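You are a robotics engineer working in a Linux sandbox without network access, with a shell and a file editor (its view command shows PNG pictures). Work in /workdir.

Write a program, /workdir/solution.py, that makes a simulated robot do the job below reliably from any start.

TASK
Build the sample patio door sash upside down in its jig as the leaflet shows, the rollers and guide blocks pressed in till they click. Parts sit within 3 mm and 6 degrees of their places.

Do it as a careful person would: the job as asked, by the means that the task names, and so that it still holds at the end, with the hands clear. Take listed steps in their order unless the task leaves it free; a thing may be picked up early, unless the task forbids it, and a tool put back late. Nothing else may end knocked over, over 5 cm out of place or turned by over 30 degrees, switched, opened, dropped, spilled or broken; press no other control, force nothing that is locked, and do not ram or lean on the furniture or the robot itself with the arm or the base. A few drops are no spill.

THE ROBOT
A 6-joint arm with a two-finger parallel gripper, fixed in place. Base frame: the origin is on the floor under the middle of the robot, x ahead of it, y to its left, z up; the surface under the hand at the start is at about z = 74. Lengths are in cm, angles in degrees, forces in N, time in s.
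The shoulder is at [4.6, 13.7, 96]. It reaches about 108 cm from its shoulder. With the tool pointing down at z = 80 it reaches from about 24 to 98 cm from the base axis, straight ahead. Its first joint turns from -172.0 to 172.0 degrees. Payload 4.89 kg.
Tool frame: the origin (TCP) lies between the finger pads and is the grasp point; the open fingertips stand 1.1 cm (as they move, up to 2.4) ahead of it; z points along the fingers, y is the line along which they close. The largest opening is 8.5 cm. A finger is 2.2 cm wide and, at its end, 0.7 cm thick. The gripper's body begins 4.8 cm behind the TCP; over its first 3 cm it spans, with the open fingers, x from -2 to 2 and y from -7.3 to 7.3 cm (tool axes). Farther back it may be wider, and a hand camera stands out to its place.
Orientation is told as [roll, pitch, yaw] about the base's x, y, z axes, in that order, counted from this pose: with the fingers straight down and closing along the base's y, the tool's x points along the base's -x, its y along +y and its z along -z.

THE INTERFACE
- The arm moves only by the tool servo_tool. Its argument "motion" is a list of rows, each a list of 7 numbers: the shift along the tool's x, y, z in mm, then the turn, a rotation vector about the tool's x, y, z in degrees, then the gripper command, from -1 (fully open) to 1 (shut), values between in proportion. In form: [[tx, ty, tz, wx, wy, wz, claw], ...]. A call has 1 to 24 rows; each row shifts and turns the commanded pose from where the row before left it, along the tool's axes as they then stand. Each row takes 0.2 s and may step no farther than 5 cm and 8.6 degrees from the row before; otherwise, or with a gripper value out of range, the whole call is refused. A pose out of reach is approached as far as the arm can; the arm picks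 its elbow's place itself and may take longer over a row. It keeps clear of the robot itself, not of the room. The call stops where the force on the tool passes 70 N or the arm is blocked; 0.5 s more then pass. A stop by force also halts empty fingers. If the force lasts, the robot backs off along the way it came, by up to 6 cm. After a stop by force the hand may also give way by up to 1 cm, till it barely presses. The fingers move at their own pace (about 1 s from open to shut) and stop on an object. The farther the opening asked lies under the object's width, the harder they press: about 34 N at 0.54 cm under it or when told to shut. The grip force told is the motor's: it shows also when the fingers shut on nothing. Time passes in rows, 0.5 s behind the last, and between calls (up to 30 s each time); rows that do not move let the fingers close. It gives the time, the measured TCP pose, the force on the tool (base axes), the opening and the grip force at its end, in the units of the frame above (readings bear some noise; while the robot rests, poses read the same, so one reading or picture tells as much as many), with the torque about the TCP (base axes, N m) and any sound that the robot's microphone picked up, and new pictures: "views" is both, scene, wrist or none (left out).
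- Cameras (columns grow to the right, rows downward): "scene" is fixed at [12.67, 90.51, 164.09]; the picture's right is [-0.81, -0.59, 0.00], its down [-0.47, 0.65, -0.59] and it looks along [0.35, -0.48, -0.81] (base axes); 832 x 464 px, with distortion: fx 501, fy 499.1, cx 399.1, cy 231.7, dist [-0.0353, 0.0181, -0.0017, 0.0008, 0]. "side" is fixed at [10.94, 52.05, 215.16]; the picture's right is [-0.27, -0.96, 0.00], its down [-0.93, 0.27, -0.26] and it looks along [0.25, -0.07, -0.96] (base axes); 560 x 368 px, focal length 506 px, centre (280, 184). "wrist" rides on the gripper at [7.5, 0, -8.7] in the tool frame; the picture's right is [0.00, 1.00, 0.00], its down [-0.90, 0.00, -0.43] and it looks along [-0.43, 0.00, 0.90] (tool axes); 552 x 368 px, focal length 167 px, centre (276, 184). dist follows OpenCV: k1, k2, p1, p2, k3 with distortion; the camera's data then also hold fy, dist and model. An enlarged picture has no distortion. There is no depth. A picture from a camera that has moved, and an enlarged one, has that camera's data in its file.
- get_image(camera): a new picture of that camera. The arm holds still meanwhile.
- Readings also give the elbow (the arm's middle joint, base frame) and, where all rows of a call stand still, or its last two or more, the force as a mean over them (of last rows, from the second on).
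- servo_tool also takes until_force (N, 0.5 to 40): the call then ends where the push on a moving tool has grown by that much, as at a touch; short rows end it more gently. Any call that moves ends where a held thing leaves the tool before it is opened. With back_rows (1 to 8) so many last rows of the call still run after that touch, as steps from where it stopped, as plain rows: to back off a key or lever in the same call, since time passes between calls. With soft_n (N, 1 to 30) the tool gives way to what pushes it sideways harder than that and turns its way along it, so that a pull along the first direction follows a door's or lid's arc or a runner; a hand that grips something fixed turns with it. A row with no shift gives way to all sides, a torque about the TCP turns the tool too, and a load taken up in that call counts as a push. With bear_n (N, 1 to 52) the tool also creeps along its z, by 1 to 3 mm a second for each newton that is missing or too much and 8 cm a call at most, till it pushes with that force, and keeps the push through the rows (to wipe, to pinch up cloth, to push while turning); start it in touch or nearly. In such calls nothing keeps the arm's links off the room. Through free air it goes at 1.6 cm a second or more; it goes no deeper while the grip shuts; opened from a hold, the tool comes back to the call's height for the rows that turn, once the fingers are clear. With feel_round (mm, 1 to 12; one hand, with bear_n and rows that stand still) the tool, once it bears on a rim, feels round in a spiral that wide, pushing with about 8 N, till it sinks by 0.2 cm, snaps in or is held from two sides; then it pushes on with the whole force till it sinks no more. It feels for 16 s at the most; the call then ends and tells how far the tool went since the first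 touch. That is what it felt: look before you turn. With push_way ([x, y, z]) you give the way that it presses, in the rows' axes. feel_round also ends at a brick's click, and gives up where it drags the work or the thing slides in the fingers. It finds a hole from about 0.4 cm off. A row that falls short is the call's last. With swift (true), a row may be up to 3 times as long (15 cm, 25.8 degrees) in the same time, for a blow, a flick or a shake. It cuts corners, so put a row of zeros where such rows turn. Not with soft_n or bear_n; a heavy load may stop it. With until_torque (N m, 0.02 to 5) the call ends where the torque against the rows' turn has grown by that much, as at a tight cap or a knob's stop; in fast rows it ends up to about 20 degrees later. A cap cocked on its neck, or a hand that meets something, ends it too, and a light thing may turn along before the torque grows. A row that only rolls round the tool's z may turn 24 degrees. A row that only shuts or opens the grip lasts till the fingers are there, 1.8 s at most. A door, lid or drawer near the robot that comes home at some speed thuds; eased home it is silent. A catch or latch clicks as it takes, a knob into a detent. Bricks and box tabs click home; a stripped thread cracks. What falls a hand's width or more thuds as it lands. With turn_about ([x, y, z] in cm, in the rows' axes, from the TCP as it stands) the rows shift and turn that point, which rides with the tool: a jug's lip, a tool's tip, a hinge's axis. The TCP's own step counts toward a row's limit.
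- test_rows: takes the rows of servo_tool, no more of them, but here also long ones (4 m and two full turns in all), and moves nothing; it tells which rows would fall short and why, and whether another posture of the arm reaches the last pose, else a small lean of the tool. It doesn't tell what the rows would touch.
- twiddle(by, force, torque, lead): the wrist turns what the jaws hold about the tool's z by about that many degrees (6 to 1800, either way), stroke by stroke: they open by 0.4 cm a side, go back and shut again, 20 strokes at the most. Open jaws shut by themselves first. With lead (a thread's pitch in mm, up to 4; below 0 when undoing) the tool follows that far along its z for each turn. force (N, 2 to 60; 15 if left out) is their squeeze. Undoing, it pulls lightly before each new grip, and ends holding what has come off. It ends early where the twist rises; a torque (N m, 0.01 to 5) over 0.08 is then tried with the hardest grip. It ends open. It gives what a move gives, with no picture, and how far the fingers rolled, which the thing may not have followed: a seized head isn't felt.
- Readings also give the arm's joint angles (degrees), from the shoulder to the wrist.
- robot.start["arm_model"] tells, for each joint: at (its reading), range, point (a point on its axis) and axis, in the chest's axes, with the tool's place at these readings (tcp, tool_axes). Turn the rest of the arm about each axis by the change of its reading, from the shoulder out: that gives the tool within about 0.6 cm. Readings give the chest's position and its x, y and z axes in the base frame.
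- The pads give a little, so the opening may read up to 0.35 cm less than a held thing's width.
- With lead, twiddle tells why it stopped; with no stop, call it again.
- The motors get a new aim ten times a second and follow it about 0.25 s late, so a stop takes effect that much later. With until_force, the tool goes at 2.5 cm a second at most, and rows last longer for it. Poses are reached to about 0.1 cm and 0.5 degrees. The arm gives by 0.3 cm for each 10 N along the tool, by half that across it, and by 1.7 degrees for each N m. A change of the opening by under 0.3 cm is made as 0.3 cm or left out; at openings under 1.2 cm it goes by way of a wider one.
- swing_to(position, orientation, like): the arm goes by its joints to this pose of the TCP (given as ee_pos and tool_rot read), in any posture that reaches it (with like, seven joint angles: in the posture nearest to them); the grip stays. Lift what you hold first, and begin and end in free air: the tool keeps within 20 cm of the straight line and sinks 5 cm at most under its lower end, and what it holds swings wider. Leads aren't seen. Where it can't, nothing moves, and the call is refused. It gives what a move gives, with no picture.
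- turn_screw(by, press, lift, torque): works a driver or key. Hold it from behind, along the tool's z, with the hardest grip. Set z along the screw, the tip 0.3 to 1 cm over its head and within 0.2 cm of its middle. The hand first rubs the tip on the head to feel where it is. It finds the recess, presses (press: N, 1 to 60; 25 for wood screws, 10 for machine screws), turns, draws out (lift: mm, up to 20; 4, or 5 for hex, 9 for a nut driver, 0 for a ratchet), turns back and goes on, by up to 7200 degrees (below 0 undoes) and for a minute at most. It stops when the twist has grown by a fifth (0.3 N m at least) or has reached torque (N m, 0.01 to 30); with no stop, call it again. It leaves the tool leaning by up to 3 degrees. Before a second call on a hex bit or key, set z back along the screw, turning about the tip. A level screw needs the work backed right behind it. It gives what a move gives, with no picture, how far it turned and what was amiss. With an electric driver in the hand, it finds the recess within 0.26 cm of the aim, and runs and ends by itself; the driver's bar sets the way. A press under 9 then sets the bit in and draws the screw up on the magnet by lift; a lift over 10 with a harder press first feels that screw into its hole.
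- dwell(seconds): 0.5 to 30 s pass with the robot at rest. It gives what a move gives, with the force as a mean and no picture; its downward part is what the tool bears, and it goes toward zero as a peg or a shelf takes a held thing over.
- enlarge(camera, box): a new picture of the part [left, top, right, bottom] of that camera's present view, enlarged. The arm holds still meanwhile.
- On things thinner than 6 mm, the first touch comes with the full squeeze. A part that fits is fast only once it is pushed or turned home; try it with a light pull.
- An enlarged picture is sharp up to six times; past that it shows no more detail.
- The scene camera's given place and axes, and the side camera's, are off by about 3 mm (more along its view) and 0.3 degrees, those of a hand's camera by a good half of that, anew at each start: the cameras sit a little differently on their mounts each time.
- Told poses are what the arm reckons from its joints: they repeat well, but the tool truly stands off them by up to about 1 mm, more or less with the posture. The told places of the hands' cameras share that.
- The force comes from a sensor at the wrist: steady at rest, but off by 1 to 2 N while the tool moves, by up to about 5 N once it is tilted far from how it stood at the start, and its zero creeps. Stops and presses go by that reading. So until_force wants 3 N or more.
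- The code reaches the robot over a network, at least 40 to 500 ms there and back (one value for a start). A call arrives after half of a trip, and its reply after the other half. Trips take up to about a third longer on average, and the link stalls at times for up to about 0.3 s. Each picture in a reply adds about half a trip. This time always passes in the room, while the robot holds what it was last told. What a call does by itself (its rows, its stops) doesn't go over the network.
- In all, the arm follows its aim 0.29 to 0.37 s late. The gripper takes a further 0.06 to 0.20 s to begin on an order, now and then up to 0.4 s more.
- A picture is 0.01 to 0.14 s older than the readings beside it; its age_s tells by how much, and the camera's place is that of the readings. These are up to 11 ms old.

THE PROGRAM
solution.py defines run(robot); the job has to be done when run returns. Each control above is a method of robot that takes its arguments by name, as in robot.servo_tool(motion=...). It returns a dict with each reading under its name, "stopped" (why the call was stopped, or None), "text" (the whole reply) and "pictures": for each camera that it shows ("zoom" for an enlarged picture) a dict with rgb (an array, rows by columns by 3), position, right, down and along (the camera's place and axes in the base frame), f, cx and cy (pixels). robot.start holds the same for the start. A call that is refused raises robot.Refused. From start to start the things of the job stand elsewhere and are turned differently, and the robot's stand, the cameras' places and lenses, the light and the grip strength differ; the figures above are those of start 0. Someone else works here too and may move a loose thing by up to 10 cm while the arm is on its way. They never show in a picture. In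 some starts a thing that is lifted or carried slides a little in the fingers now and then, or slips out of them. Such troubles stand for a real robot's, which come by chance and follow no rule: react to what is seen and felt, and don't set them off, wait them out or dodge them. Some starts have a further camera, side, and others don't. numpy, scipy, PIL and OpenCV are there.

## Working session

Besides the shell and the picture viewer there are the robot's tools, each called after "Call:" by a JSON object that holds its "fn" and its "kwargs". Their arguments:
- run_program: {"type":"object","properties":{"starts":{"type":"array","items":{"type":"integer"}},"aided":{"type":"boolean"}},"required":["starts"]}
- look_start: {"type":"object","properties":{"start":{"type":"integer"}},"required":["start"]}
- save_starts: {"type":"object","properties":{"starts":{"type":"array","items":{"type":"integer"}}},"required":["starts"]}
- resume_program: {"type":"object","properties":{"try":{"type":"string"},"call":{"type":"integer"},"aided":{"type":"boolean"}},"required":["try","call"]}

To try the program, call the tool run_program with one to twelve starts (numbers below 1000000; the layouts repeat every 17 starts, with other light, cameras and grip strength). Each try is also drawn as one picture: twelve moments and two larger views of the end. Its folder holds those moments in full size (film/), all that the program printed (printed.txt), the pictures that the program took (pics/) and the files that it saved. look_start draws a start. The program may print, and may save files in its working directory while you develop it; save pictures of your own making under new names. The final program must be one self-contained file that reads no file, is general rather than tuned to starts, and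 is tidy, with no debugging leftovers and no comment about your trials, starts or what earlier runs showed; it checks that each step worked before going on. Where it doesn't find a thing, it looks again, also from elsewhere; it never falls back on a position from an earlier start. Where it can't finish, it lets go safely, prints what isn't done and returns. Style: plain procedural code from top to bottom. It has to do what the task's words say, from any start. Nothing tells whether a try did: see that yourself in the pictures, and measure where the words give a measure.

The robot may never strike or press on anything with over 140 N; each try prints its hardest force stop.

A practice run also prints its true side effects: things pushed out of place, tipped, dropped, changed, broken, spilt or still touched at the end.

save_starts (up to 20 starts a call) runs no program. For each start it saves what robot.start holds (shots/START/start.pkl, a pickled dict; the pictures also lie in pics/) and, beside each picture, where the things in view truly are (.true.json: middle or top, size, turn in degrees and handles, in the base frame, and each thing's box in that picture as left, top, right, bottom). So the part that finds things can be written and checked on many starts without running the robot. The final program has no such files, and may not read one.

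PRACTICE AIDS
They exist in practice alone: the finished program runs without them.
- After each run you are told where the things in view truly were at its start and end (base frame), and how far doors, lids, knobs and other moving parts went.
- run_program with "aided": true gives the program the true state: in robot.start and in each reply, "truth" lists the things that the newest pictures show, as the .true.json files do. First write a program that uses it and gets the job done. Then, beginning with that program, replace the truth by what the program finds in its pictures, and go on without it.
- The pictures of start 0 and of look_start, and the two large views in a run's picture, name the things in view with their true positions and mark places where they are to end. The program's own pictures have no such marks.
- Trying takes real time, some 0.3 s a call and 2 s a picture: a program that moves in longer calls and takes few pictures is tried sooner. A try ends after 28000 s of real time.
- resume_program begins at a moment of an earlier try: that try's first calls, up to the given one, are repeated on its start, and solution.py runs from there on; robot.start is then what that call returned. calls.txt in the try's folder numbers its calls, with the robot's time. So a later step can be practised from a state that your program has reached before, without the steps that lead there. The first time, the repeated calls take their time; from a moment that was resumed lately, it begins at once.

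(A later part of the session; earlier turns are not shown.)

```bash
cd /workdir; cat src/a_geometry.py src/a_parts.py src/b_arm.py
```

```text
"""Builds the sample patio door sash upside down in its jig.

Lengths are in cm, angles in degrees. A pose is a 4 x 4 matrix. A box is a pose whose
axes are scaled by the box's half sizes.
"""
import collections
import functools
import itertools
from types import SimpleNamespace as Record

import cv2
import numpy as np
from numpy.linalg import inv, norm
from scipy.ndimage import gaussian_filter1d
from scipy.spatial.transform import Rotation

robot = None
arm = Record()
world = Record()


class Trouble(Exception):
    """A step did not go as planned."""


# ---------------------------------------------------------------- geometry

def frame(position=(0, 0, 0), turn=(0, 0, 0)):
    pose = np.eye(4)
    pose[:3, :3] = cv2.Rodrigues(np.radians(turn))[0]
    pose[:3, 3] = position
    return pose


def turned(x=0, y=0, z=0):
    return frame(turn=(x, y, z))


def raised(pose, height):
    return frame((0, 0, height)) @ pose


def apply(pose, points):
    return np.asarray(points, float) @ pose[:3, :3].T + pose[:3, 3]


def unit(vectors):
    return vectors / np.maximum(norm(vectors, axis=-1, keepdims=True), 1e-9)


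def turn_of(pose):
    return Rotation.from_matrix(pose[:3, :3]).as_rotvec(degrees=True)


def apart(a, b):
    """Distance and angle between two poses."""
    return np.array([norm(a[:3, 3] - b[:3, 3]), norm(turn_of(inv(a) @ b))])


def level(pose, height):
    """A pose stood upright at a height, with the heading of its x."""
    return frame((*pose[:2, 3], height), (0, 0, np.degrees(np.arctan2(pose[1, 0], pose[0, 0]))))


def box(x, y, z):
    low, high = np.array([x, y, z], float).T
    return frame((low + high) / 2) * [*np.abs(high - low) / 2, 1]


def extent(boxes):
    return np.abs(boxes[..., :3, 0]) + np.abs(boxes[..., :3, 1]) + np.abs(boxes[..., :3, 2])


def lowest(boxes):
    return (boxes[..., 2, 3] - extent(boxes)[..., 2]).min(-1)


def clearance(groups, obstacles, enough=4.0):
    """The least gap between each group of boxes and the obstacles, by separating axes."""
    least = np.full(len(groups), float(enough))
    middles, reaches = groups[..., :3, 3].transpose(2, 0, 1), extent(groups).transpose(2, 0, 1) + enough
    lows, highs = middles - reaches, middles + reaches
    for obstacle, half in zip(obstacles, extent(obstacles)):
        low, high = (obstacle[:3, 3] + sign * half for sign in (-1, 1))
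        near = (lows[2] < high[2]) & (lows[1] < high[1]) & (highs[1] > low[1]) & (lows[0] < high[0]) & (highs[0] > low[0])
        group, member = np.nonzero(near & (highs[2] > low[2]))
        if not len(group):
            continue
        size = norm(obstacle[:3, :3], axis=0)
        local = (inv(obstacle / [*size, 1]) @ groups[group, member])[:, :3].transpose(2, 1, 0)
        edges, offset = local[:3], local[3]
        crossed = [np.array([0 * e[0], e[2], -e[1]]) for e in edges] + [np.array([e[2], 0 * e[0], -e[0]]) for e in edges]
        axes = np.array([*np.eye(3)[:, :, None] + 0 * offset, *edges, *crossed, *[np.array([e[1], -e[0], 0 * e[0]]) for e in edges]])
        spans = np.abs(np.einsum('akn,ekn->ean', axes, local))
        lengths = np.sqrt(np.einsum('akn,akn->an', axes, axes))
        gaps = (spans[3] - spans[0] - spans[1] - spans[2] - np.einsum('akn,k->an', np.abs(axes), size) - 1e-6) / (lengths + 1e-12)
        np.minimum.at(least, group, gaps.max(0))
    return least


# ---------------------------------------------------------------- shapes
# A shape has edges (two ends and the normals of the two faces that meet there)
# and convex solids (sets of half spaces) that hide what lies behind them.

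def rectangle(half_x, half_y, x=0):
    return np.array([[half_x, half_y], [-half_x, half_y], [-half_x, -half_y], [half_x, -half_y]]) + [x, 0]


def loft(*levels):
    """The convex solid through outlines that are given as (height, outline) from below."""
    rings = [np.c_[outline, np.full(len(outline), z)] for z, outline in levels]
    sides = [unit(np.cross(np.roll(a, -1, 0) - a, b - a)) for a, b in zip(rings, rings[1:])]
    up = np.tile([0, 0, 1.0], (len(rings[0]), 1))
    faces = [-up, *sides, up]
    edges = [np.stack([r, np.roll(r, -1, 0), faces[i], faces[i + 1]], 1) for i, r in enumerate(rings)]
    edges += [np.stack([a, b, n, np.roll(n, 1, 0)], 1) for a, b, n in zip(rings, rings[1:], sides)]
    normals = np.vstack([*sides, -up[:1], up[:1]])
    return Record(edges=np.vstack(edges), solids=[np.c_[normals, (normals @ np.vstack(rings).T).max(1)]])


def prism(outline, bottom, top):
    return loft((bottom, outline), (top, outline))


def rim(outline, z):
    """The outline of an opening in the face at height z, which looks away from the middle."""
    ring = np.c_[outline, np.full(len(outline), z)]
    normal = np.tile([0, 0, np.sign(z)], (len(ring), 1))
    return Record(edges=np.stack([ring, np.roll(ring, -1, 0), normal, normal], 1), solids=[])


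def join(*shapes):
    return Record(edges=np.vstack([s.edges for s in shapes]), solids=[h for s in shapes for h in s.solids])


def moved(shape, pose):
    edges = shape.edges @ pose[:3, :3].T
    edges[:, :2] += pose[:3, 3]
    return Record(edges=edges, solids=[h * [1, 1, 1, -1] @ inv(pose) * [1, 1, 1, -1] for h in shape.solids])


def solid_of(some_box):
    axes = unit(some_box[:3, :3].T)
    normals = np.vstack([axes, -axes])
    return np.c_[normals, normals @ some_box[:3, 3] + np.tile(norm(some_box[:3, :3], axis=0), 2)]


# ---------------------------------------------------------------- the things of the job
# A part's frame lies in its middle, with z up as it stands in the jig.

HALF_TURN = [turned(z=0), turned(z=180)]
QUARTER_TURNS = [turned(z=90 * k) for k in range(4)]
FACES_UP = [turned(x=90 * k) for k in range(4)] + [turned(y=90), turned(y=-90)]
CUBE_TURNS = [frame(turn=turn) for turn in Rotation.create_group('O').as_rotvec(degrees=True)]
SOCKET = 9.9
ROLLER_POCKET = 5.5
BOARD = 0.8


def kind_of(name, size, shape, colour, alike, boxes=None, bulk=None, opaque=None):
    """alike are the turns that leave a thing looking the same; bulk is the box that has its colour."""
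    half = np.array(size) / 2
    whole = box(*zip(-half, half))
    return Record(name=name, half=half, shape=shape, colour=colour, alike=alike,
                  boxes=np.array(boxes or [whole]), bulk=whole if bulk is None else bulk, opaque=opaque or boxes or [whole])


def rail_shape(half_height, *openings):
    sockets = [rectangle(0.83, 0.83, x) for x in (-SOCKET, SOCKET)] + [rectangle(8.83, 0.36)]
    grooved = -half_height if openings else half_height
    return join(prism(rectangle(11.5, 1.3), -half_height, half_height),
                *[rim(outline, grooved) for outline in sockets], *[rim(outline, half_height) for outline in openings])


def stile_shape():
    notch = [[1.6, -0.365], [1.1, -0.365], [1.1, 0.365], [1.6, 0.365]]
    shape = join(prism(np.vstack([rectangle(1.6, 1.3), notch]), -6, 6), *[rim(rectangle(0.83, 0.83), z) for z in (-6, 6)])
    shape.solids = prism(rectangle(1.6, 1.3), -6, 6).solids
    return shape


def pane_shape():
    shape = join(prism(rectangle(8.7, 6.7), -0.3, 0.3), *[rim(rectangle(7.9, 5.9), z) for z in (-0.3, 0.3)])
    shape.solids = []
    return moved(shape, turned(x=90))


def roller_shape():
    angles = np.radians(np.arange(0, 360, 15))
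    wheel = prism(1.7 * np.c_[np.cos(angles), np.sin(angles)], -0.36, 0.36)
    wheel.edges = wheel.edges[:2 * len(angles)]
    body = loft((-1.85, rectangle(2.36, 0.56)), (-1.63, rectangle(2.51, 0.71)), (0.54, rectangle(2.51, 0.71)))
    return join(body, moved(wheel, frame((0, 0, 0.15), (90, 0, 0))))


def jig_shape():
    def block(half_x, half_y, x, y):
        return moved(loft((0.8, rectangle(half_x, half_y)), (2.15, rectangle(half_x, half_y)),
                          (2.45, rectangle(half_x - 0.2, half_y - 0.2))), frame((x, y, 0)))
    return join(prism(rectangle(14, 4.45), 0, 0.8), *[block(0.71, 2.7, 12.29 * x, 0) for x in (-1, 1)],
                *[block(2.5, 0.7, 8.835 * x, 2.05 * y) for x in (-1, 1) for y in (-1, 1)])


HEAD_RAIL = kind_of('head rail', (23, 2.6, 3.2), rail_shape(1.6), 'dark', HALF_TURN)
ROLLER_RAIL = kind_of('roller rail', (23, 2.6, 4.4), rail_shape(
    2.2, rectangle(1.83, 0.73), *[rectangle(0.71, 0.71, x) for x in (-SOCKET, SOCKET)],
    *[rectangle(2.53, 0.73, x) for x in (-ROLLER_POCKET, ROLLER_POCKET)]), 'dark', HALF_TURN)
PEG = kind_of('corner peg', (1.6, 1.6, 5), loft(
    (-2.5, rectangle(0.64, 0.64)), (-2.22, rectangle(0.8, 0.8)), (2.22, rectangle(0.8, 0.8)), (2.5, rectangle(0.64, 0.64))),
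    'white', QUARTER_TURNS + [turn @ turned(x=180) for turn in QUARTER_TURNS])
STILE = kind_of('stile', (3.2, 2.6, 12), stile_shape(), 'dark', [turned(), turned(x=180)])
PANE = kind_of('pane', (17.4, 0.6, 13.4), pane_shape(), 'dark', HALF_TURN + [turn @ turned(x=180) for turn in HALF_TURN],
               opaque=[turn @ bar for turn in (turned(), turned(y=180))
                       for bar in (box((-8.7, 8.7), (-0.3, 0.3), (5.9, 6.7)), box((7.9, 8.7), (-0.3, 0.3), (-6.7, 6.7)))])
ROLLER_BOXES = [box((-2.5, 2.5), (-0.7, 0.7), (-1.85, 0.5)), box((-1.5, 1.5), (-0.42, 0.42), (0.5, 1.85))]
ROLLER = kind_of('roller', (5, 1.4, 3.7), roller_shape(), 'silver', HALF_TURN, ROLLER_BOXES, ROLLER_BOXES[0])
GUIDE = kind_of('guide block', (2.2, 2.2, 2.2), join(
    loft((-1.1, rectangle(0.57, 0.57)), (-0.87, rectangle(0.7, 0.7)), (0.08, rectangle(0.7, 0.7))),
    loft((0.08, rectangle(1.1, 1.1)), (0.87, rectangle(1.1, 1.1)), (1.1, rectangle(0.95, 0.95)))), 'dark', QUARTER_TURNS,
    [box((-1.1, 1.1), (-1.1, 1.1), (0.1, 1.1)), box((-0.68, 0.68), (-0.68, 0.68), (-1.1, 0.1))])
SEAL = kind_of('dust seal', (3.6, 1.4, 2.4), join(prism(rectangle(1.67, 0.58), 0.22, 1.13), loft(
    (-1.2, rectangle(1.66, 0.56)), (-0.98, rectangle(1.8, 0.7)), (0.22, rectangle(1.8, 0.7)))), 'grey', HALF_TURN)
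JIG_BOXES = [box((-14, 14), (-4.45, 4.45), (0, 0.8)), box((6.3, 13), (-2.75, 2.75), (0, 2.45)),
             box((-13, -6.3), (-2.75, 2.75), (0, 2.45))]
JIG = kind_of('jig', (28, 8.9, 0), jig_shape(), 'wood', HALF_TURN, JIG_BOXES, JIG_BOXES[0])
HOLDER_BOXES = [box((-7, 7), (-3, 3), (0, 0.8)), box((-6, 6), (-1.8, 1.8), (0, 3))]
HOLDER = kind_of('pane holder', (14, 6, 0), join(prism(rectangle(7, 3), 0, 0.8), *[
    prism(rectangle(6, 0.7) + [0, y], 0.8, 3) for y in (-1.1, 1.1)]), 'wood', HALF_TURN, HOLDER_BOXES, HOLDER_BOXES[0])
LEAFLET = kind_of('leaflet', (0, 42, 0), moved(prism(rectangle(0.1, 21, 0.1), 0, 30.7), turned(y=16)), 'silver', [turned()],
                  [turned(y=16) @ b for b in (box((0, 0.6), (-21, 21), (0, 30.7)), box((0, 12), (-10, 10), (0, 26)))])
STOCK = [(JIG, 1), (HOLDER, 1), (HEAD_RAIL, 1), (ROLLER_RAIL, 1), (PANE, 1), (STILE, 2),
         (PEG, 4), (ROLLER, 2), (GUIDE, 2), (SEAL, 1)]


# ---------------------------------------------------------------- the arm's geometry

POINTING_DOWN = turned(y=180)
UPPER_ARM, FOREARM, WRIST_ASIDE, WRIST_AHEAD, HAND_LENGTH = 42.5, 39.2, 13.35, 10.0, 24.2
JOINT_LOW = np.array([-165, -90, 14, -60, 25, -170])
JOINT_HIGH = np.array([165, 105, 158, 265, 155, 170])
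FULL_OPENING = 8.52


def spin(axis, angles):
    a, b = {'x': (1, 2), 'y': (2, 0), 'z': (0, 1)}[axis]
    poses = np.tile(np.eye(4), (len(angles), 1, 1))
    poses[:, a, a] = poses[:, b, b] = np.cos(np.radians(angles))
    poses[:, b, a] = np.sin(np.radians(angles))
    poses[:, a, b] = -poses[:, b, a]
    return poses


def link_frames(joints):
    """Frames of forearm, first wrist link, second wrist link and tool for rows of joint angles."""
    j = np.atleast_2d(joints).T
    elbow = frame(arm.shoulder) @ spin('z', j[0]) @ spin('y', j[1]) @ frame((0, 0, UPPER_ARM)) @ spin('y', j[2])
    first = elbow @ frame((0, 0, FOREARM)) @ spin('y', -j[3])
    second = first @ frame((WRIST_AHEAD, WRIST_ASIDE, 0)) @ spin('x', 90 - j[4])
    tool = second @ spin('z', -j[5]) @ frame((0, 0, -HAND_LENGTH)) @ POINTING_DOWN
    return elbow, first, second, tool


def joints_for(poses):
    """Joint angles for tool poses, with the elbow up, and whether each pose is in reach."""
    poses = np.reshape(poses, (-1, 4, 4))
    wrist = poses[:, :3, 3] - HAND_LENGTH * poses[:, :3, 2] - arm.shoulder
    radius = np.sqrt(np.maximum((wrist[:, :2] ** 2).sum(1) - WRIST_ASIDE ** 2, 1))
    pan = np.degrees(np.arctan2(wrist[:, 1], wrist[:, 0]) - np.arctan2(WRIST_ASIDE, radius))
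    rest = spin('z', -pan) @ poses @ POINTING_DOWN
    pitch = np.arctan2(rest[:, 0, 2], rest[:, 2, 2])
    roll = np.arcsin(np.clip(-rest[:, 1, 2], -1, 1))
    twist = np.arctan2(rest[:, 1, 0], rest[:, 1, 1])
    out, up = radius - WRIST_AHEAD * np.cos(pitch), wrist[:, 2] + WRIST_AHEAD * np.sin(pitch)
    bend = np.arccos(np.clip((out ** 2 + up ** 2 - UPPER_ARM ** 2 - FOREARM ** 2) / (2 * UPPER_ARM * FOREARM), -1, 1))
    lean = np.arctan2(out, up) - np.arctan2(FOREARM * np.sin(bend), UPPER_ARM + FOREARM * np.cos(bend))
    joints = np.c_[pan, np.degrees(np.c_[lean, bend, lean + bend - pitch, np.pi / 2 - roll, -twist])]
    return joints, ((joints > JOINT_LOW) & (joints < JOINT_HIGH)).all(1)


def fingertip(opening):
    """How far the fingertips stand ahead of the TCP."""
    return np.sqrt(5.715 ** 2 - (opening / 2 - 0.55) ** 2) - 3.27


@functools.lru_cache(None)
def hand_boxes(opening):
    tip, half = fingertip(opening), opening / 2
    boxes = [box((-2, 2), np.array([-1, 1]) * max(half + 3.2, 6.6), (-10, tip - 6.2)),
             box((-3.9, 3.9), (-4.3, 4.3), (-16, -6.8)),
             box((3, 10.5), (-2, 2), (-14.5, -8.2)),
             box((-7, -3), (-2.5, 2.5), (-14, -6.8))]
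    for side in (-1, 1):
        boxes += [box((-1.1, 1.1), side * (half + np.array([0, 0.8])), (tip - 1.9, tip)),
                  box((-1.3, 1.3), side * (half + np.array([0, 1.6])), (tip - 3.6, tip - 1.9)),
                  box((-2, 2), side * (half + np.array([0, 3.1])), (tip - 6.2, tip - 3.6))]
    return np.array(boxes)


def arm_boxes(joints, carried):
    """The boxes of the arm's outer links and of what rides on the tool, for rows of joint angles."""
    elbow, first, second, tool = link_frames(joints)
    thick = np.array([-4.2, 4.2])
    links = [elbow @ box(thick, (-4.2, 5), (0, FOREARM + 4.2)),
             elbow @ box((-6, 6), (-6, 19), (-6, 12)),
             first @ box(thick, (-6, WRIST_ASIDE + 4.2), thick),
             first @ box((-6, WRIST_AHEAD + 4.2), WRIST_ASIDE + thick, thick),
             second @ box(thick, thick, (-10, 6))]
    return np.concatenate([np.stack(links, 1), tool[:, None] @ carried], 1)


def carried_boxes():
    hand = hand_boxes(arm.opening)
    return np.concatenate([hand, arm.hold @ arm.load.kind.boxes]) if arm.load else hand


def others(*ignored):
    return [thing for thing in world.things if not any(thing is other for other in ignored)]


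def obstacles(*ignored):
    return np.concatenate([world.keep_out] + [t.pose @ t.kind.boxes for t in others(arm.load, *ignored)])


def off_bench(boxes):
    """How far groups of boxes are from the bench. Only for a fallen pane may they come down between it and the robot's stand."""
    if not world.by_edge:
        return lowest(boxes) - world.top
    return clearance(boxes, np.array([world.bench @ box((-BENCH_DEPTH / 2 - 0.6, 60), (-200, 200), (-74, 0)),
                                      box((-16, 21), (-24, 19), (0, 84))]))


# ---------------------------------------------------------------- moving

def told_pose(reply):
    pose = frame(reply['ee_pos'])
    pose[:3, :3] = Rotation.from_euler('xyz', reply['tool_rot'], degrees=True).as_matrix()
    return pose @ POINTING_DOWN


def line(start, end, step):
    """Poses from start to end, at most step apart and within the turn that a row allows."""
    distance, angle = apart(start, end)
    count = int(max(1, np.ceil(distance / step), np.ceil(angle / 8)))
    change = inv(start) @ end
    return [start @ frame(change[:3, 3] * k / count, turn_of(change) * k / count) for k in range(1, count + 1)]


def send(poses, options):
    """One call of the arm, with a row for each pose. Gives the poses that it passed, back from where it is now."""
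    rows, aims = [], [arm.aim]
    for pose in poses:
        change = inv(aims[-1]) @ pose
        shift, turn = np.round(change[:3, 3], 2), np.round(turn_of(change), 1)
        rows.append([float(v) for v in (*shift * 10, *turn, arm.claw)])
        aims.append(aims[-1] @ frame(shift, turn))
    arm.reply = robot.servo_tool(motion=rows, **options)
    arm.opening, arm.aim, arm.told = arm.reply['gripper_width'], aims[-1], told_pose(arm.reply)
    arm.snapped |= any(sound in str(arm.reply.get('heard')) for sound in ('snap', 'click'))
    arm.stopped = arm.reply['stopped'] or ('out of reach' if 'out of reach' in arm.reply['text'] else '')
    if arm.stopped:
        passed = [pose for a, b in zip(aims, aims[1:]) for pose in [a, *line(a, b, 0.1)]]
        nearest = min(passed, key=lambda pose: apart(pose, arm.told) @ [1, 0.1])
        arm.aim = nearest if (apart(nearest, arm.told) < (0.5, 2)).all() else arm.told
    note('  servo', len(rows), options or '', apart(arm.aim, arm.told), brief(arm.reply))  #DEV
    return aims[::-1]


def follow(poses, **options):
    """Leads the tool through the poses. Tells whether it came to the last."""
    for first in range(0, len(poses), 24):
        way_back = send(poses[first:first + 24], options)
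        stopped = arm.stopped
        if arm.load and 'left the tool' in stopped:
            send([arm.aim] * 5, {})
        if arm.load and arm.opening < 0.3:
            world.things = others(arm.load)
            name, arm.load = arm.load.kind.name, None
            raise Trouble(f'the {name} slipped out of the fingers')
        if stopped == 'out of reach':
            raise Trouble('the place is out of reach')
        if stopped:
            return False
        if (apart(arm.aim, arm.told) > (1.2, 4)).any():
            nearest = np.argmin([apart(pose, arm.told) @ [1, 0.1] for pose in way_back])
            send(way_back[1:nearest + 2], {})
            raise Trouble('something is in the way of the arm')
    return True


def move(*poses, step=2.0, **options):
    """Moves along straight lines."""
    return follow([p for a, b in zip((arm.aim, *poses), poses) for p in line(a, b, step)], **options)


def set_opening(opening):
    arm.claw = float(np.clip(1 - 2 * opening / FULL_OPENING, -1, 1))
    follow([arm.aim])


def settle(pose):
    """Goes to a pose with a last step that is large enough for the arm to follow it exactly."""
    return move(raised(pose, 0.35) @ turned(z=1.5), pose, pose, step=0.9)


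def sweep(a, b, step):
    """Joint angles from a to b, so close that the tool moves about step from one to the next."""
    coarse = link_frames(np.linspace(a, b, 5))[3]
    shifts, turns = zip(*map(apart, coarse, coarse[1:]))
    return np.linspace(a, b, 1 + int(max(1, np.ceil(4 * max(max(shifts) / step, max(turns) / (1.8 * step))))))


def fall_risk(places):
    """How bad it is to lose a part at these places: the higher up and the nearer the bench's edge or the leaflet, the worse."""
    x, y, height = np.moveaxis(apply(inv(world.bench), places), -1, 0)
    from_leaflet = norm(np.maximum(np.abs(apply(inv(world.leaflet.pose), places)[..., :2]) - (0, 21), 0), axis=-1)
    inside = np.min([x + BENCH_DEPTH / 2, BENCH_WIDTH / 2 - np.abs(y), from_leaflet - 4], 0)
    return height / 8 + 30 * np.exp(np.minimum(-inside / (0.3 * np.abs(height) + 1), 1))


def possible_ways(start, goal, rising):
    """Poses, and ways through them as rows of their numbers. A rising way keeps low till it is near the goal."""
    def above(pose):
        inward = unit((arm.shoulder - pose[:3, 3]) * [1, 1, 0])
        shifts = [inward * back + [0, 0, up] for back in (0, 8, 20) for up in (0, 2, 5, 9, 14, 19, 26, 36)]
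        shifts += [inward * 3 + [0, side, up] for side in (-5, 5) for up in (3, 10, 22)]
        return [frame(shift) @ pose for shift in shifts]

    poses = above(start) + above(goal)
    last = len(poses) // 2
    ways = [(0, a, a, b, b, last) for a in range(last) for b in range(last, 2 * last)]
    poses.append(frame((-6, 0, 1.5)) @ goal)
    for x, y in itertools.product((-11, -6, 0, 11), (-24, -12, 0, 12, 24)) if rising else ():
        top, first = frame((x, y, 1.5)) @ goal, len(poses)
        shift = (top - start)[:3, 3]
        poses += [top] + [frame((*shift[:2], up)) @ start for up in (2, 5, 9, 14, shift[2], shift[2] + 6)]
        ways += [(0, a, first + low, first + high, b, last) for low in (1, 2, 3, 4) for a in range(low + 1)
                 for high in (0, 5, 6) for b in (last, last + 2, 2 * last)]
    return poses, np.array(ways)


def route(start, goal, carried, around):
    """Joint angles at the corners of a clear way between two tool poses, or None. A load is kept where a fall does least harm."""
    def room(joints):
        boxes = arm_boxes(joints, carried)
        return np.minimum(clearance(boxes, around), off_bench(boxes))

    @functools.lru_cache(None)
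    def gaps_on(a, b):
        joints = sweep(nodes[a], nodes[b], 1.5)
        return room(joints), link_frames(joints)[3][:, :3, 3]

    @functools.lru_cache(None)
    def clear(a, b, margin):
        gaps, spots = gaps_on(a, b) if a != b else (free[[a]], places[[a]])
        near_ends = [min(free[end], margin) - 0.3 + 0.15 * norm(spots - places[end], axis=1) for end in ends]
        return (gaps >= np.minimum(margin, np.minimum(*near_ends))).all()

    loaded = len(carried) > len(hand_boxes(0))
    poses, ways = possible_ways(start, goal, loaded and goal[2, 3] > start[2, 3] + 10)
    nodes, reached = joints_for(poses)
    ends = ways[0, [0, -1]]
    reached[ends] = True
    places, free, ways = link_frames(nodes)[3][:, :3, 3], room(nodes), ways[reached[ways].all(1)]
    lengths = np.maximum(norm(np.diff(places[ways], axis=1), axis=-1), np.abs(np.diff(nodes[ways], axis=1)).max(-1) / 2.5)
    risks = fall_risk(np.linspace(places[ways[:, :-1]], places[ways[:, 1:]], 5)).mean(0) if loaded else 0
    costs = np.outer((1, 1.25 if loaded else 10, 100, 1000), (lengths * (1 + risks)).sum(1))
    for tier, k in zip(*np.unravel_index(costs.argsort(None), costs.shape)):
        way, margin = ways[k].tolist(), (3.0, 1.5, 0.7, 0.15)[tier]
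        if all(clear(a, b, margin) for a, b in [*zip(way, way), *zip(way[::-1][1:], way[::-1])]):
            return [nodes[node] for node, _ in itertools.groupby(way)]
    return None


def travel(goal):
    """Goes to a pose along a clear way; slowly and by feel where it is tight or leads down among the things."""
    carried, around = carried_boxes(), obstacles()
    corners = route(arm.aim, goal, carried, around)
    if corners is None:
        raise Trouble('no clear way for the arm')
    legs = [sweep(a, b, 3 if arm.load else 4.2) for a, b in zip(corners, corners[1:])]
    joints = np.vstack([corners[0]] + [rows for leg in legs for rows in (leg[1:], leg[-1])])
    boxes = arm_boxes(joints, carried)
    heights = lowest(boxes) - world.top
    wary = (clearance(boxes, around)[1:] < 1.2) | ((heights[1:] < 13) & (np.diff(heights) < -0.3))
    poses = zip(link_frames(joints[1:])[3], wary | np.r_[False, wary[:-1]])
    for slowly, stretch in itertools.groupby(poses, key=lambda item: item[1]):
        if not follow([pose for pose, _ in stretch], **(dict(until_force=12) if slowly else {})):
            raise Trouble('the arm was stopped on its way')
```

```bash
cd /workdir; cat src/e_grasp.py src/c_vision.py
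```

```text
# ---------------------------------------------------------------- choosing a grip

HOPELESS = 16


def handles_of(kind):
    """The blocks of a part that the pads can pinch, and spots on it to aim them at."""
    if kind is ROLLER:
        return [kind.bulk, box((-1.2, 1.2), (-0.42, 0.42), (0.5, 1.7))], [(0, 0, z) for z in (-0.7, -0.35, 0, 0.6, 1.2)]
    if kind is GUIDE:
        return [box((-1.1, 1.1), (-1.1, 1.1), (0.1, 0.9)), box((-0.68, 0.68), (-0.68, 0.68), (-1.1, 0.1))], [(0, 0, 0.5)]
    if kind is SEAL:
        return [box((-1.8, 1.8), (-0.7, 0.7), (-1.2, 0)), box((-1.67, 1.67), (-0.57, 0.57), (0, 1))], [(0, 0, -0.6), (0, 0, 0.6)]
    ends = np.array([-1, 1]) * (kind.half[2] - 1)
    if kind is PANE:
        return [kind.bulk], [(x, 0, 0.9 * z) for x in (-6, -3, 0, 3, 6) for z in ends] + [(-7.2, 0, 0), (7.2, 0, 0)]
    if kind in (HEAD_RAIL, ROLLER_RAIL):
        return [kind.bulk], [(x, 0, z) for x in (-3, 0, 3) for z in ends]
    return [kind.bulk], [(0, 0, z) for z in (*ends, *ends / 2, 0)]


def grips_of(kind):
    """The ways to hold a part: tool poses in its frame, with width, middle of the contact and a cost."""
    blocks, spots = handles_of(kind)
    pad = grid(frame((0, 0, -1.8), (90, 0, 0)), 1.1, 1.8, 0.2).reshape(-1, 3)
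    grips = []
    for axis, across in enumerate((turned(z=90), turned(), turned(x=90))):
        if kind.half[axis] > 3 or (axis == 2 and kind not in (HEAD_RAIL, ROLLER_RAIL)):
            continue
        for spot, angle, depth in itertools.product(spots, range(0, 360, 15), (-0.3, 0, 0.3, 0.6, 0.9, 1.2)):
            tips = frame(spot * (1 - np.eye(3)[axis])) @ across @ turned(y=angle) @ frame((0, 0, depth))
            points = apply(tips, pad)
            widths = np.max([(np.abs(np.delete(apply(inv(b), points), axis, 1)) < 1).all(1) * 2 * b[axis, axis] for b in blocks], 0)
            touching = points[widths > max(widths.max() - 0.05, 0)]
            area = 0.04 * len(touching)
            tool = tips @ frame((0, 0, -fingertip(widths.max())))
            if area > 0.7 and clearance((tool @ hand_boxes(widths.max())[:4])[None], kind.boxes)[0] > 1:
                grips += [(tool @ turn, widths.max(), touching.mean(0), 2.5 / area + 0.1 * widths.max()) for turn in HALF_TURN]
    tools, widths, contacts, costs = map(np.array, zip(*grips))
    return Record(tools=tools, widths=widths, contacts=contacts, costs=costs, skews=0 * costs)


def standoff(kind, pose, tool, width):
    """The tool drawn back along its fingers till they are clear of a part."""
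    rise = (pose[2, 3] + np.abs(pose[2, :3]) @ kind.half + 2.5) - (tool[..., 2, 3] + fingertip(width) * tool[..., 2, 2])
    back = tool.copy()
    back[..., :3, 3] -= tool[..., :3, 2] * np.clip(rise / np.maximum(-tool[..., 2, 2], 0.5), 4, 9)[..., None]
    return back


def rough_grips(thing):
    """Grips that only do to shift a part: near the ends of a rail, or turned about the upright against a smaller part's faces."""
    grips = thing.kind.grips
    offsets, yaws = np.array([(x, 0) for x in (0, -6.5, 6.5)] if thing.kind.half[0] > 3 else [(0, a) for a in (0, 15, -15, 30, -30, 45)]).T
    changes = [frame((offset, 0, 0), yaw * thing.pose[2, :3]) for offset, yaw in zip(offsets, yaws)]
    tools = np.concatenate([change @ grips.tools for change in changes])
    contacts = np.concatenate([apply(change, grips.contacts) for change in changes])
    skews = np.repeat(np.abs(yaws), len(grips.tools))
    spans = 2 * extent(inv(tools) @ thing.kind.bulk)[:, 1]
    widths = np.where(skews > 0, np.ceil(2 * spans) / 2, np.tile(grips.widths, len(yaws)))
    costs = np.tile(grips.costs, len(yaws)) + 0.15 * skews + np.where(widths < 7.1, 0, np.inf)
    return Record(tools=tools, widths=widths, contacts=contacts, costs=costs, skews=skews)


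def grip_costs(kind, grips, pose, rise, play, things):
    """What speaks against each grip on a part at a pose among things: lean, tight room, leverage and a poor view.

    rise is how far the part goes straight up from there, play how much wider the fingers open.
    """
    tools = pose @ grips.tools
    lean = np.degrees(np.arccos(np.clip(-tools[:, 2, 2], -1, 1)))
    sight = unit(pose[:3, 3] - (tools @ NOMINAL_MOUNT)[:, :3, 3])
    costs = (lean / 30) ** 1.5 + 1.2 * (1 + sight[:, 2]) + 0.6 * norm((grips.contacts @ pose[:3, :3].T)[:, :2], axis=1)
    tips = tools[:, 2, 3] + fingertip(grips.widths) * tools[:, 2, 2] - 1.1 * np.abs(tools[:, 2, 0])
    costs[(lean > 93) | (tips < world.top + 0.1) | np.isinf(grips.costs)] = np.inf
    tight = np.concatenate([t.pose @ t.kind.boxes for t in things if t.built or t.kind is HOLDER])
    loose = np.concatenate([world.keep_out] + [t.pose @ t.kind.boxes for t in things if not (t.built or t.kind is HOLDER)])
    back = standoff(kind, pose, tools, grips.widths)
    middle = tools.copy()
    middle[:, :3, 3] = (tools + back)[:, :3, 3] / 2
    widths, which = np.unique(grips.widths, return_inverse=True)
    gaps = np.full((2, len(tools)), 1.5)
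    for poses, extra in ((tools, 0), (tools, play), (middle, play), (back, play), (frame((0, 0, rise)) @ tools, 0)):
        left = np.nonzero(np.isfinite(costs))[0]
        if not len(left):
            break
        joints, reached = joints_for(poses[left])
        costs[left] += np.where(reached, 0.02 * np.maximum(35 - joints[:, 2], 0), np.inf)
        joints, left = joints[reached], left[reached]
        boxes = arm_boxes(joints, np.array([hand_boxes(min(w + extra, FULL_OPENING)) for w in widths])[which[left]])
        gaps[:, left] = np.minimum(gaps[:, left], [np.minimum(clearance(boxes, tight, 1.5), off_bench(boxes)),
                                                   clearance(boxes, loose, 1.5)])
        costs[(gaps[0] < 0.13) | (gaps[1] < 0.2)] = np.inf
    return costs + 3 * np.maximum(0.4 - gaps[0], 0) + 2 * (1.5 - gaps[1]) ** 2


def lift_of(thing):
    return 3.0 if thing.kind is PANE else 1.5


def sash_before(kind):
    """The parts of the sash as they will stand when the last part of a kind is fetched."""
    count = max(index for index, step in enumerate(STEPS) if step.kind is kind)
    return [Record(kind=step.kind, pose=world.jig.pose @ step.place, built=True) for step in STEPS[:count]]


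def cost_later(kind, pose):
    """What it will cost to take a part at a pose beside the grown sash."""
    things = [t for t in world.things if t.kind in (JIG, HOLDER, LEAFLET)] + sash_before(kind)
    return min((kind.grips.costs + grip_costs(kind, kind.grips, pose, 1.5, 1.6, things)).min(), HOPELESS)


def free_spots(thing, count):
    """Roomy spots on the bench within easy reach."""
    spots = np.array([frame(p) for p in grid(world.bench, BENCH_DEPTH / 2 - 8, BENCH_WIDTH / 2 - 10, 2).reshape(-1, 3)])
    room = clearance(spots[:, None] @ box((-0.1, 0.1), (-0.1, 0.1), (0, 12)), obstacles(thing), 13)
    worth = room - 0.2 * np.maximum(np.abs(norm(spots[:, :2, 3] - arm.shoulder[:2], axis=1) - 58) - 8, 0)
    worth -= 0.05 * norm(spots[:, :2, 3] - thing.pose[:2, 3], axis=1)
    chosen = []
    for _ in range(count):
        chosen.append(spots[worth.argmax()])
        worth[norm(spots[:, :3, 3] - chosen[-1][:3, 3], axis=1) < 14] = -np.inf
    return chosen


def resting_places(thing, ways=FACES_UP):
    """Poses in which a part can be put down to be taken again: on the bench, or for the pane in its holder."""
    kind, around, places = thing.kind, obstacles(thing), []
    if kind is PANE:
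        return [Record(pose=standing(kind, turned(y=90 * k), raised(t.pose, BOARD) @ turn), rise=4, cost=3 + k % 2, final=False)
                for t in world.things if t.kind is HOLDER for k in range(4) for turn in HALF_TURN]
    for spot, way, yaw in itertools.product(free_spots(thing, 3), ways, range(0, 360, 30)):
        passed = np.linspace(thing.pose[:3, 3], spot[:3, 3], 12)
        detour = 0.03 * norm(passed[0] - passed[-1]) + 0.5 * (norm(passed - world.jig.pose[:3, 3], axis=1) < 12).sum()
        pose = standing(kind, way, spot @ turned(z=yaw))
        half = np.abs(way[:3, :3]) @ kind.half
        steady = half[:2].min() / half[2] > 0.1 and not on_wheel(kind, pose)
        on_bench = (np.abs(apply(inv(world.bench), pose[:3, 3])) + extent(inv(world.bench) @ pose @ kind.boxes[0]))[0] < BENCH_DEPTH / 2
        if steady and on_bench and clearance((pose @ kind.boxes)[None], around)[0] > 2:
            places.append(Record(pose=pose, rise=1.5, cost=2.5 + detour + 0.4 * half[2] / half[:2].min(), final=False))
    return places


def taking_costs(thing, grips):
    """The cost of taking a part with each grip, and how much wider than the part the fingers then open."""
    wide, narrow = (grip_costs(thing.kind, grips, thing.pose, lift_of(thing), play, others(thing)) + 2 * (2 - play) for play in (2, 1))
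    tools = thing.pose @ grips.tools
    costs = grips.costs + np.minimum(wide, narrow) + 0.002 * np.abs(joints_for(tools)[0] - joints_for(arm.aim)[0]).max(1)
    for failed in world.failed_grips:
        change = np.abs(inv(failed) @ tools)
        costs += 4 * ((change[:, :3, 3].max(1) < 1.5) & (change[:, 1, 1] > 0.9) & (change[:, 2, 2] > 0.9))
    return costs, np.where(wide <= narrow, 2.0, 1.0)


def plans_from(thing, grips, plays, goals, table):
    """The cheapest grips for each goal, from a table of costs."""
    plans = []
    for goal, costs in zip(goals, table):
        for k in np.argsort(costs)[:4]:
            if np.isfinite(costs[k]):
                swing = np.ptp(joints_for(np.array([thing.pose, goal.pose]) @ grips.tools[k])[0], axis=0).max()
                plans.append(Record(thing=thing, goal=goal, cost=costs[k] + 0.002 * swing, tool=grips.tools[k], width=grips.widths[k],
                                    contact=grips.contacts[k], skew=grips.skews[k], play=plays[k], slide=None))
    return plans


def direct_plans(thing, goals):
    """Ways to bring a part to one of its goals with one grip."""
    kind, grips = thing.kind, thing.kind.grips
    taking, plays = taking_costs(thing, grips)
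    table = [taking + grip_costs(kind, grips, goal.pose, goal.rise, 1.2, others(thing)) + goal.cost for goal in goals]
    return plans_from(thing, grips, plays, goals, table)


def regrip_plans(thing, goals):
    """Ways to bring a part to a resting place from which a few more grips lead to one of its goals."""
    kind, grips = thing.kind, thing.kind.grips
    taking, plays = taking_costs(thing, grips)
    rests = resting_places(thing)
    if not rests or np.isinf(taking).all():
        return []
    onward = np.min([grip_costs(kind, grips, goal.pose, goal.rise, 1.2, others(thing)) + goal.cost for goal in goals], 0)
    resting = np.array([grip_costs(kind, grips, rest.pose, rest.rise, 1.6, others(thing)) for rest in rests])
    for _ in range(3):
        via = resting + ((resting + grips.costs + onward).min(1) + [rest.cost for rest in rests])[:, None]
        onward = np.minimum(onward, via.min(0))
    return plans_from(thing, grips, plays, rests, taking + via)


def shifting_plans(thing):
    """Ways to bring a part, the same way up, to a roomier spot."""
    grips = rough_grips(thing)
    taking, plays = taking_costs(thing, grips)
    best = np.argsort(taking)[:60]
    grips = Record(**{name: values[best] for name, values in vars(grips).items()})
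    rests = resting_places(thing, [nearest_way(thing.kind, thing.pose)])
    rests = [rest for rest in rests if apart(rest.pose, thing.pose)[0] > 5 and np.isfinite(taking[best[0]])]
    table = [taking[best] + grip_costs(thing.kind, grips, rest.pose, rest.rise, 1.6, others(thing)) + rest.cost + cost_later(thing.kind, rest.pose)
             for rest in rests]
    return plans_from(thing, grips, plays[best], rests, table)


def sliding_plans(pane):
    """Ways to slide a pane that lies on its face: off what is under it, and after that part way over the bench's edge."""
    start, plans = settled(PANE, pane.pose), []
    propped = (apart(start, pane.pose) > (0.6, 4)).any()
    depth = apply(inv(world.bench), start[:3, 3])[0] + BENCH_DEPTH / 2
    for inset, side in itertools.product((8, 11, 14) if propped else (2.3,), range(-20, 21, 2)) if abs(start[2, 1]) > 0.5 else ():
        shift = world.bench[:3, :3] @ [inset - depth, side, 0]
        passed = np.array([frame(part) @ start @ PANE.boxes * [1, 10, 1, 1] for part in np.linspace(0, shift, 12)])
        gaps = np.array([clearance(passed, obstacle[None]) for obstacle in obstacles(pane)])
        if gaps[:, -1].min() > 0.5 and (gaps > np.minimum(gaps[:, :1], 0.5) - 0.1).all():
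            goal = frame(shift) @ start
            taking = 0 if propped else (PANE.grips.costs + grip_costs(PANE, PANE.grips, goal, 3, 2, others(pane))).min()
            plans.append(Record(thing=pane, slide=shift, cost=taking + 0.15 * norm(shift) - 0.5 * gaps[:, -1].min()))
    return [plan for plan in plans if np.isfinite(plan.cost)]


def first_with_a_way(plans):
    """The cheapest plan for which the arm has a clear way to the part, and with it to the goal."""
    for plan in sorted(plans, key=lambda plan: plan.cost)[:24]:
        thing, goal = plan.thing, plan.goal
        opened = hand_boxes(min(plan.width + plan.play, FULL_OPENING))
        loaded = np.concatenate([hand_boxes(plan.width), inv(plan.tool) @ thing.kind.boxes])
        if (route(arm.aim, standoff(thing.kind, thing.pose, thing.pose @ plan.tool, plan.width), opened, obstacles())
                and route(raised(thing.pose, lift_of(thing)) @ plan.tool, raised(goal.pose, goal.rise) @ plan.tool, loaded, obstacles(thing))):
            return plan
    return None


# ---------------------------------------------------------------- pictures

NOMINAL_MOUNT = frame((7.5, 0, -8.75), (0, -25.5, 0)) @ turned(z=90)


def view_of(picture, on_hand):
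    """A picture with its camera, the tool's pose and the boxes of the robot that may show in it."""
    told = frame(picture['position'])
    told[:3, :3] = Rotation.from_matrix(np.array([picture[k] for k in ('right', 'down', 'along')]).T).as_matrix()
    tool, hand = told @ inv(NOMINAL_MOUNT) if on_hand else arm.aim, hand_boxes(arm.opening)
    return Record(image=picture['rgb'].astype('f4'), told=told, on_hand=on_hand, tool=tool,
                  focal=np.array([picture['f'], picture.get('fy', picture['f'])]),
                  centre=np.array([picture['cx'], picture['cy']]) - 0.5, dist=picture.get('dist'),
                  robot=tool @ hand[4:] if on_hand else arm_boxes(joints_for(tool)[0], hand)[0])


def camera_of(view):
    return view.told @ (arm.mount_error if view.on_hand else world.scene_error)


def project(view, points, camera=None):
    camera = camera_of(view) if camera is None else camera
    local = (points - camera[:3, 3]) @ camera[:3, :3]
    flat = local[..., :2] / np.maximum(local[..., 2:], 1e-3)
    if view.dist is not None:
        r2 = (flat ** 2).sum(-1, keepdims=True)
        flat = flat * (1 + view.dist[0] * r2 + view.dist[1] * r2 ** 2)
    return flat * view.focal + view.centre


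def sample(image, pixels, outside=np.nan):
    pixels = pixels.astype('f4')
    return cv2.remap(image, pixels[..., 0], pixels[..., 1], cv2.INTER_LINEAR, borderValue=(outside,) * 4)


def enlarged(camera, whole, pixel, zoom):
    size = np.array(whole.image.shape[1::-1])
    half = size / zoom / 2
    pixel = np.clip(pixel, half, size - half)
    reply = robot.enlarge(camera=camera, box=[int(v) for v in (*pixel - half, *pixel + half)])
    return view_of(reply['pictures']['zoom'], whole.on_hand)


def photo(zoom=1.75, middle=None):
    """An enlarged picture from the hand's camera, around a point or of all ahead of the fingers."""
    whole = arm.whole_view
    pixel = (whole.centre[0], 0) if middle is None else project(whole, np.asarray(middle), arm.aim @ NOMINAL_MOUNT)
    view = enlarged('wrist', whole, pixel, zoom)
    if arm.load:
        arm.load.pose = view.tool @ arm.hold
    return view


def scene_photo(middle, height):
    """An enlarged picture from the fixed camera that takes in a height around a point."""
    whole = world.whole_view
    zoom = len(whole.image) * norm(middle - whole.told[:3, 3]) / whole.focal[0] / height
    return enlarged('scene', whole, project(whole, middle), zoom)


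# ---------------------------------------------------------------- fitting shapes to edges

def hidden(points, eye, solids):
    covered = np.zeros(len(points), bool)
    for solid in solids:
        if not len(points) or ((np.vstack([points, eye]) @ solid[:, :3].T).min(0) > solid[:, 3]).any():
            continue
        here, there = points @ solid[:, :3].T - solid[:, 3], solid[:, :3] @ eye - solid[:, 3]
        cross = here / np.where(np.abs(here - there) < 1e-9, 1e-9, here - there)
        enter = np.where(here > 0, np.where(there > 0, 2, cross), 0).max(1)
        leave = np.where((here <= 0) & (there > 0), cross, 1).min(1)
        covered |= enter < leave
    return covered


def blockers(view, *ignored):
    """The solids that may hide something in a view: the robot and the other things."""
    return np.array([solid_of(b) for b in [*view.robot, *(t.pose @ b for t in others(*ignored) for b in t.kind.opaque)]])


def edge_profiles(view, camera, shape, pose, reach, solids):
    """Spots on the visible edges of a shape, and the picture's contrast across each, within reach."""
    eye = apply(inv(pose), camera[:3, 3])
    scale = view.focal[0] / max((pose[:3, 3] - camera[:3, 3]) @ camera[:3, 2], 5)
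    start, end, face, other_face = shape.edges.transpose(1, 0, 2)
    counts = np.maximum(1, np.round(norm(end - start, axis=1) * scale / 7)).astype(int)
    edge = np.repeat(np.arange(len(counts)), counts)
    piece = (end - start)[edge] / counts[edge, None]
    spots = start[edge] + piece * (np.arange(len(edge)) - np.repeat(np.cumsum(counts) - counts, counts) + 0.5)[:, None]
    rays = unit(eye - spots)
    pixels = project(view, apply(pose, spots), camera)
    along = project(view, apply(pose, spots + 0.4 * piece), camera) - pixels
    seen = np.maximum((rays * face[edge]).sum(1), (rays * other_face[edge]).sum(1)) > 0.03
    seen &= ((pixels > 4) & (pixels < np.array(view.image.shape[1::-1]) - 5)).all(1) & (norm(along, axis=1) > 0.6)
    outside = (spots + 0.02 * (face + other_face)[edge])[seen]
    seen[seen] = ~hidden(outside, eye, shape.solids) & ~hidden(apply(pose, outside), camera[:3, 3], solids)
    if not seen.any():
        return None
    pixels, along = pixels[seen], along[seen]
    across = unit(along)[:, ::-1] * [1, -1]
    reach = max(reach * scale, 1.5)
    offsets = np.arange(-np.ceil(reach) - 3, np.ceil(reach) + 3.1, 0.5)
    strip = (pixels[:, None, None] + offsets[:, None, None] * across[:, None, None]
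             + np.linspace(-1, 1, 5)[:, None] * along[:, None, None])
    strip = np.clip(strip, 0, np.array(view.image.shape[1::-1]) - 1.01).reshape(len(pixels), -1, 2)
    colours = sample(view.image, strip, 0).reshape(len(pixels), -1, 5, 3).mean(2)
    contrast = 2 * norm(gaussian_filter1d(colours, 1.6, axis=1, order=1), axis=2)
    return Record(spots=spots[seen], pixels=pixels, across=across, offsets=offsets, contrast=contrast, reach=reach)


def match_edges(view, camera, shape, pose, reach, solids):
    """Adds to the profiles where the nearest clear edge of the picture lies, and how sure that is."""
    found = edge_profiles(view, camera, shape, pose, reach, solids)
    if found is None:
        return None
    contrast, offsets = found.contrast, found.offsets[1:-1]
    peaks = (contrast[:, 1:-1] >= contrast[:, :-2]) & (contrast[:, 1:-1] > contrast[:, 2:]) & (np.abs(offsets) <= found.reach)
    scores = peaks * contrast[:, 1:-1] ** 0.6 * np.exp(-1.2 * (offsets / found.reach) ** 2)
    best, rows = scores.argmax(1), np.arange(len(scores))
    before, peak, after = (contrast[rows, best + k] for k in range(3))
    offset = offsets[best] + 0.25 * (before - after) / np.minimum(before - 2 * peak + after, -1e-6)
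    found.weight = (scores.max(1) > 0) * peak ** 2 / (peak ** 2 + 5 ** 2)
    found.pixels = found.pixels + np.where(found.weight > 0, offset, 0)[:, None] * found.across
    return found


def fit_edges(layout, spread, reaches, guess=0):
    """Finds the values that make shapes fit the edges in pictures.

    layout(values) lists (view, camera, shape, pose, hiding solids); spread is how far each
    value may be from zero. Gives the values, and for each spot on the edges how well it then fits.
    """
    spread = np.array(spread, float)
    values = np.zeros(len(spread)) + guess
    for reach in reaches:
        matches = [match_edges(*item[:4], reach, item[4]) for item in layout(values)]
        if not any(matches):
            return values, np.zeros(1)

        def misses(trial):
            return np.concatenate([((project(view, apply(pose, m.spots), camera) - m.pixels) * m.across).sum(1)
                                   for (view, camera, _, pose, _), m in zip(layout(trial), matches) if m])

        sure = np.concatenate([m.weight for m in matches if m])
        tolerance = np.concatenate([np.full(len(m.weight), max(0.2 * m.reach, 0.5)) for m in matches if m])
        miss = misses(values)
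        slopes = np.stack([(misses(values + 1e-3 * d) - miss) / 1e-3 for d in np.eye(len(values))], 1)
        change = 0 * values
        for widen in (4, 3, 2, 1, 1, 1, 1):
            weight = sure / (1 + ((miss + slopes @ change) / (widen * tolerance)) ** 2)
            change = -np.linalg.solve(slopes.T @ (slopes * weight[:, None]) + np.diag(spread ** -2),
                                      slopes.T @ (weight * miss) + values / spread ** 2)
        values = values + change
    return values, sure * np.exp(-(miss + slopes @ change) ** 2 / 2)


def fit_pose(thing, pose, views, spread, reaches, pivot=None, masks=()):
    """Refines the pose of a thing; spread is its freedom along and about the axes of the pivot or the room.

    Edges inside the masks, which are boxes, are left out.
    """
    pivot = frame(pose[:3, 3]) if pivot is None else pivot
    solids = [[*blockers(view, thing), *map(solid_of, masks)] for view in views]
    free = np.nonzero(spread)[0]

    def placed(values):
        full = np.zeros(6)
        full[free] = values
        return pivot @ frame(full[:3], full[3:]) @ inv(pivot) @ pose

    values, fits = fit_edges(
        lambda values: [(v, camera_of(v), thing.kind.shape, placed(values), s) for v, s in zip(views, solids)],
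        np.array(spread)[free], reaches)
    return Record(pose=placed(values), quality=fits.mean(), evidence=(fits - 0.3).sum(), count=len(fits))
```

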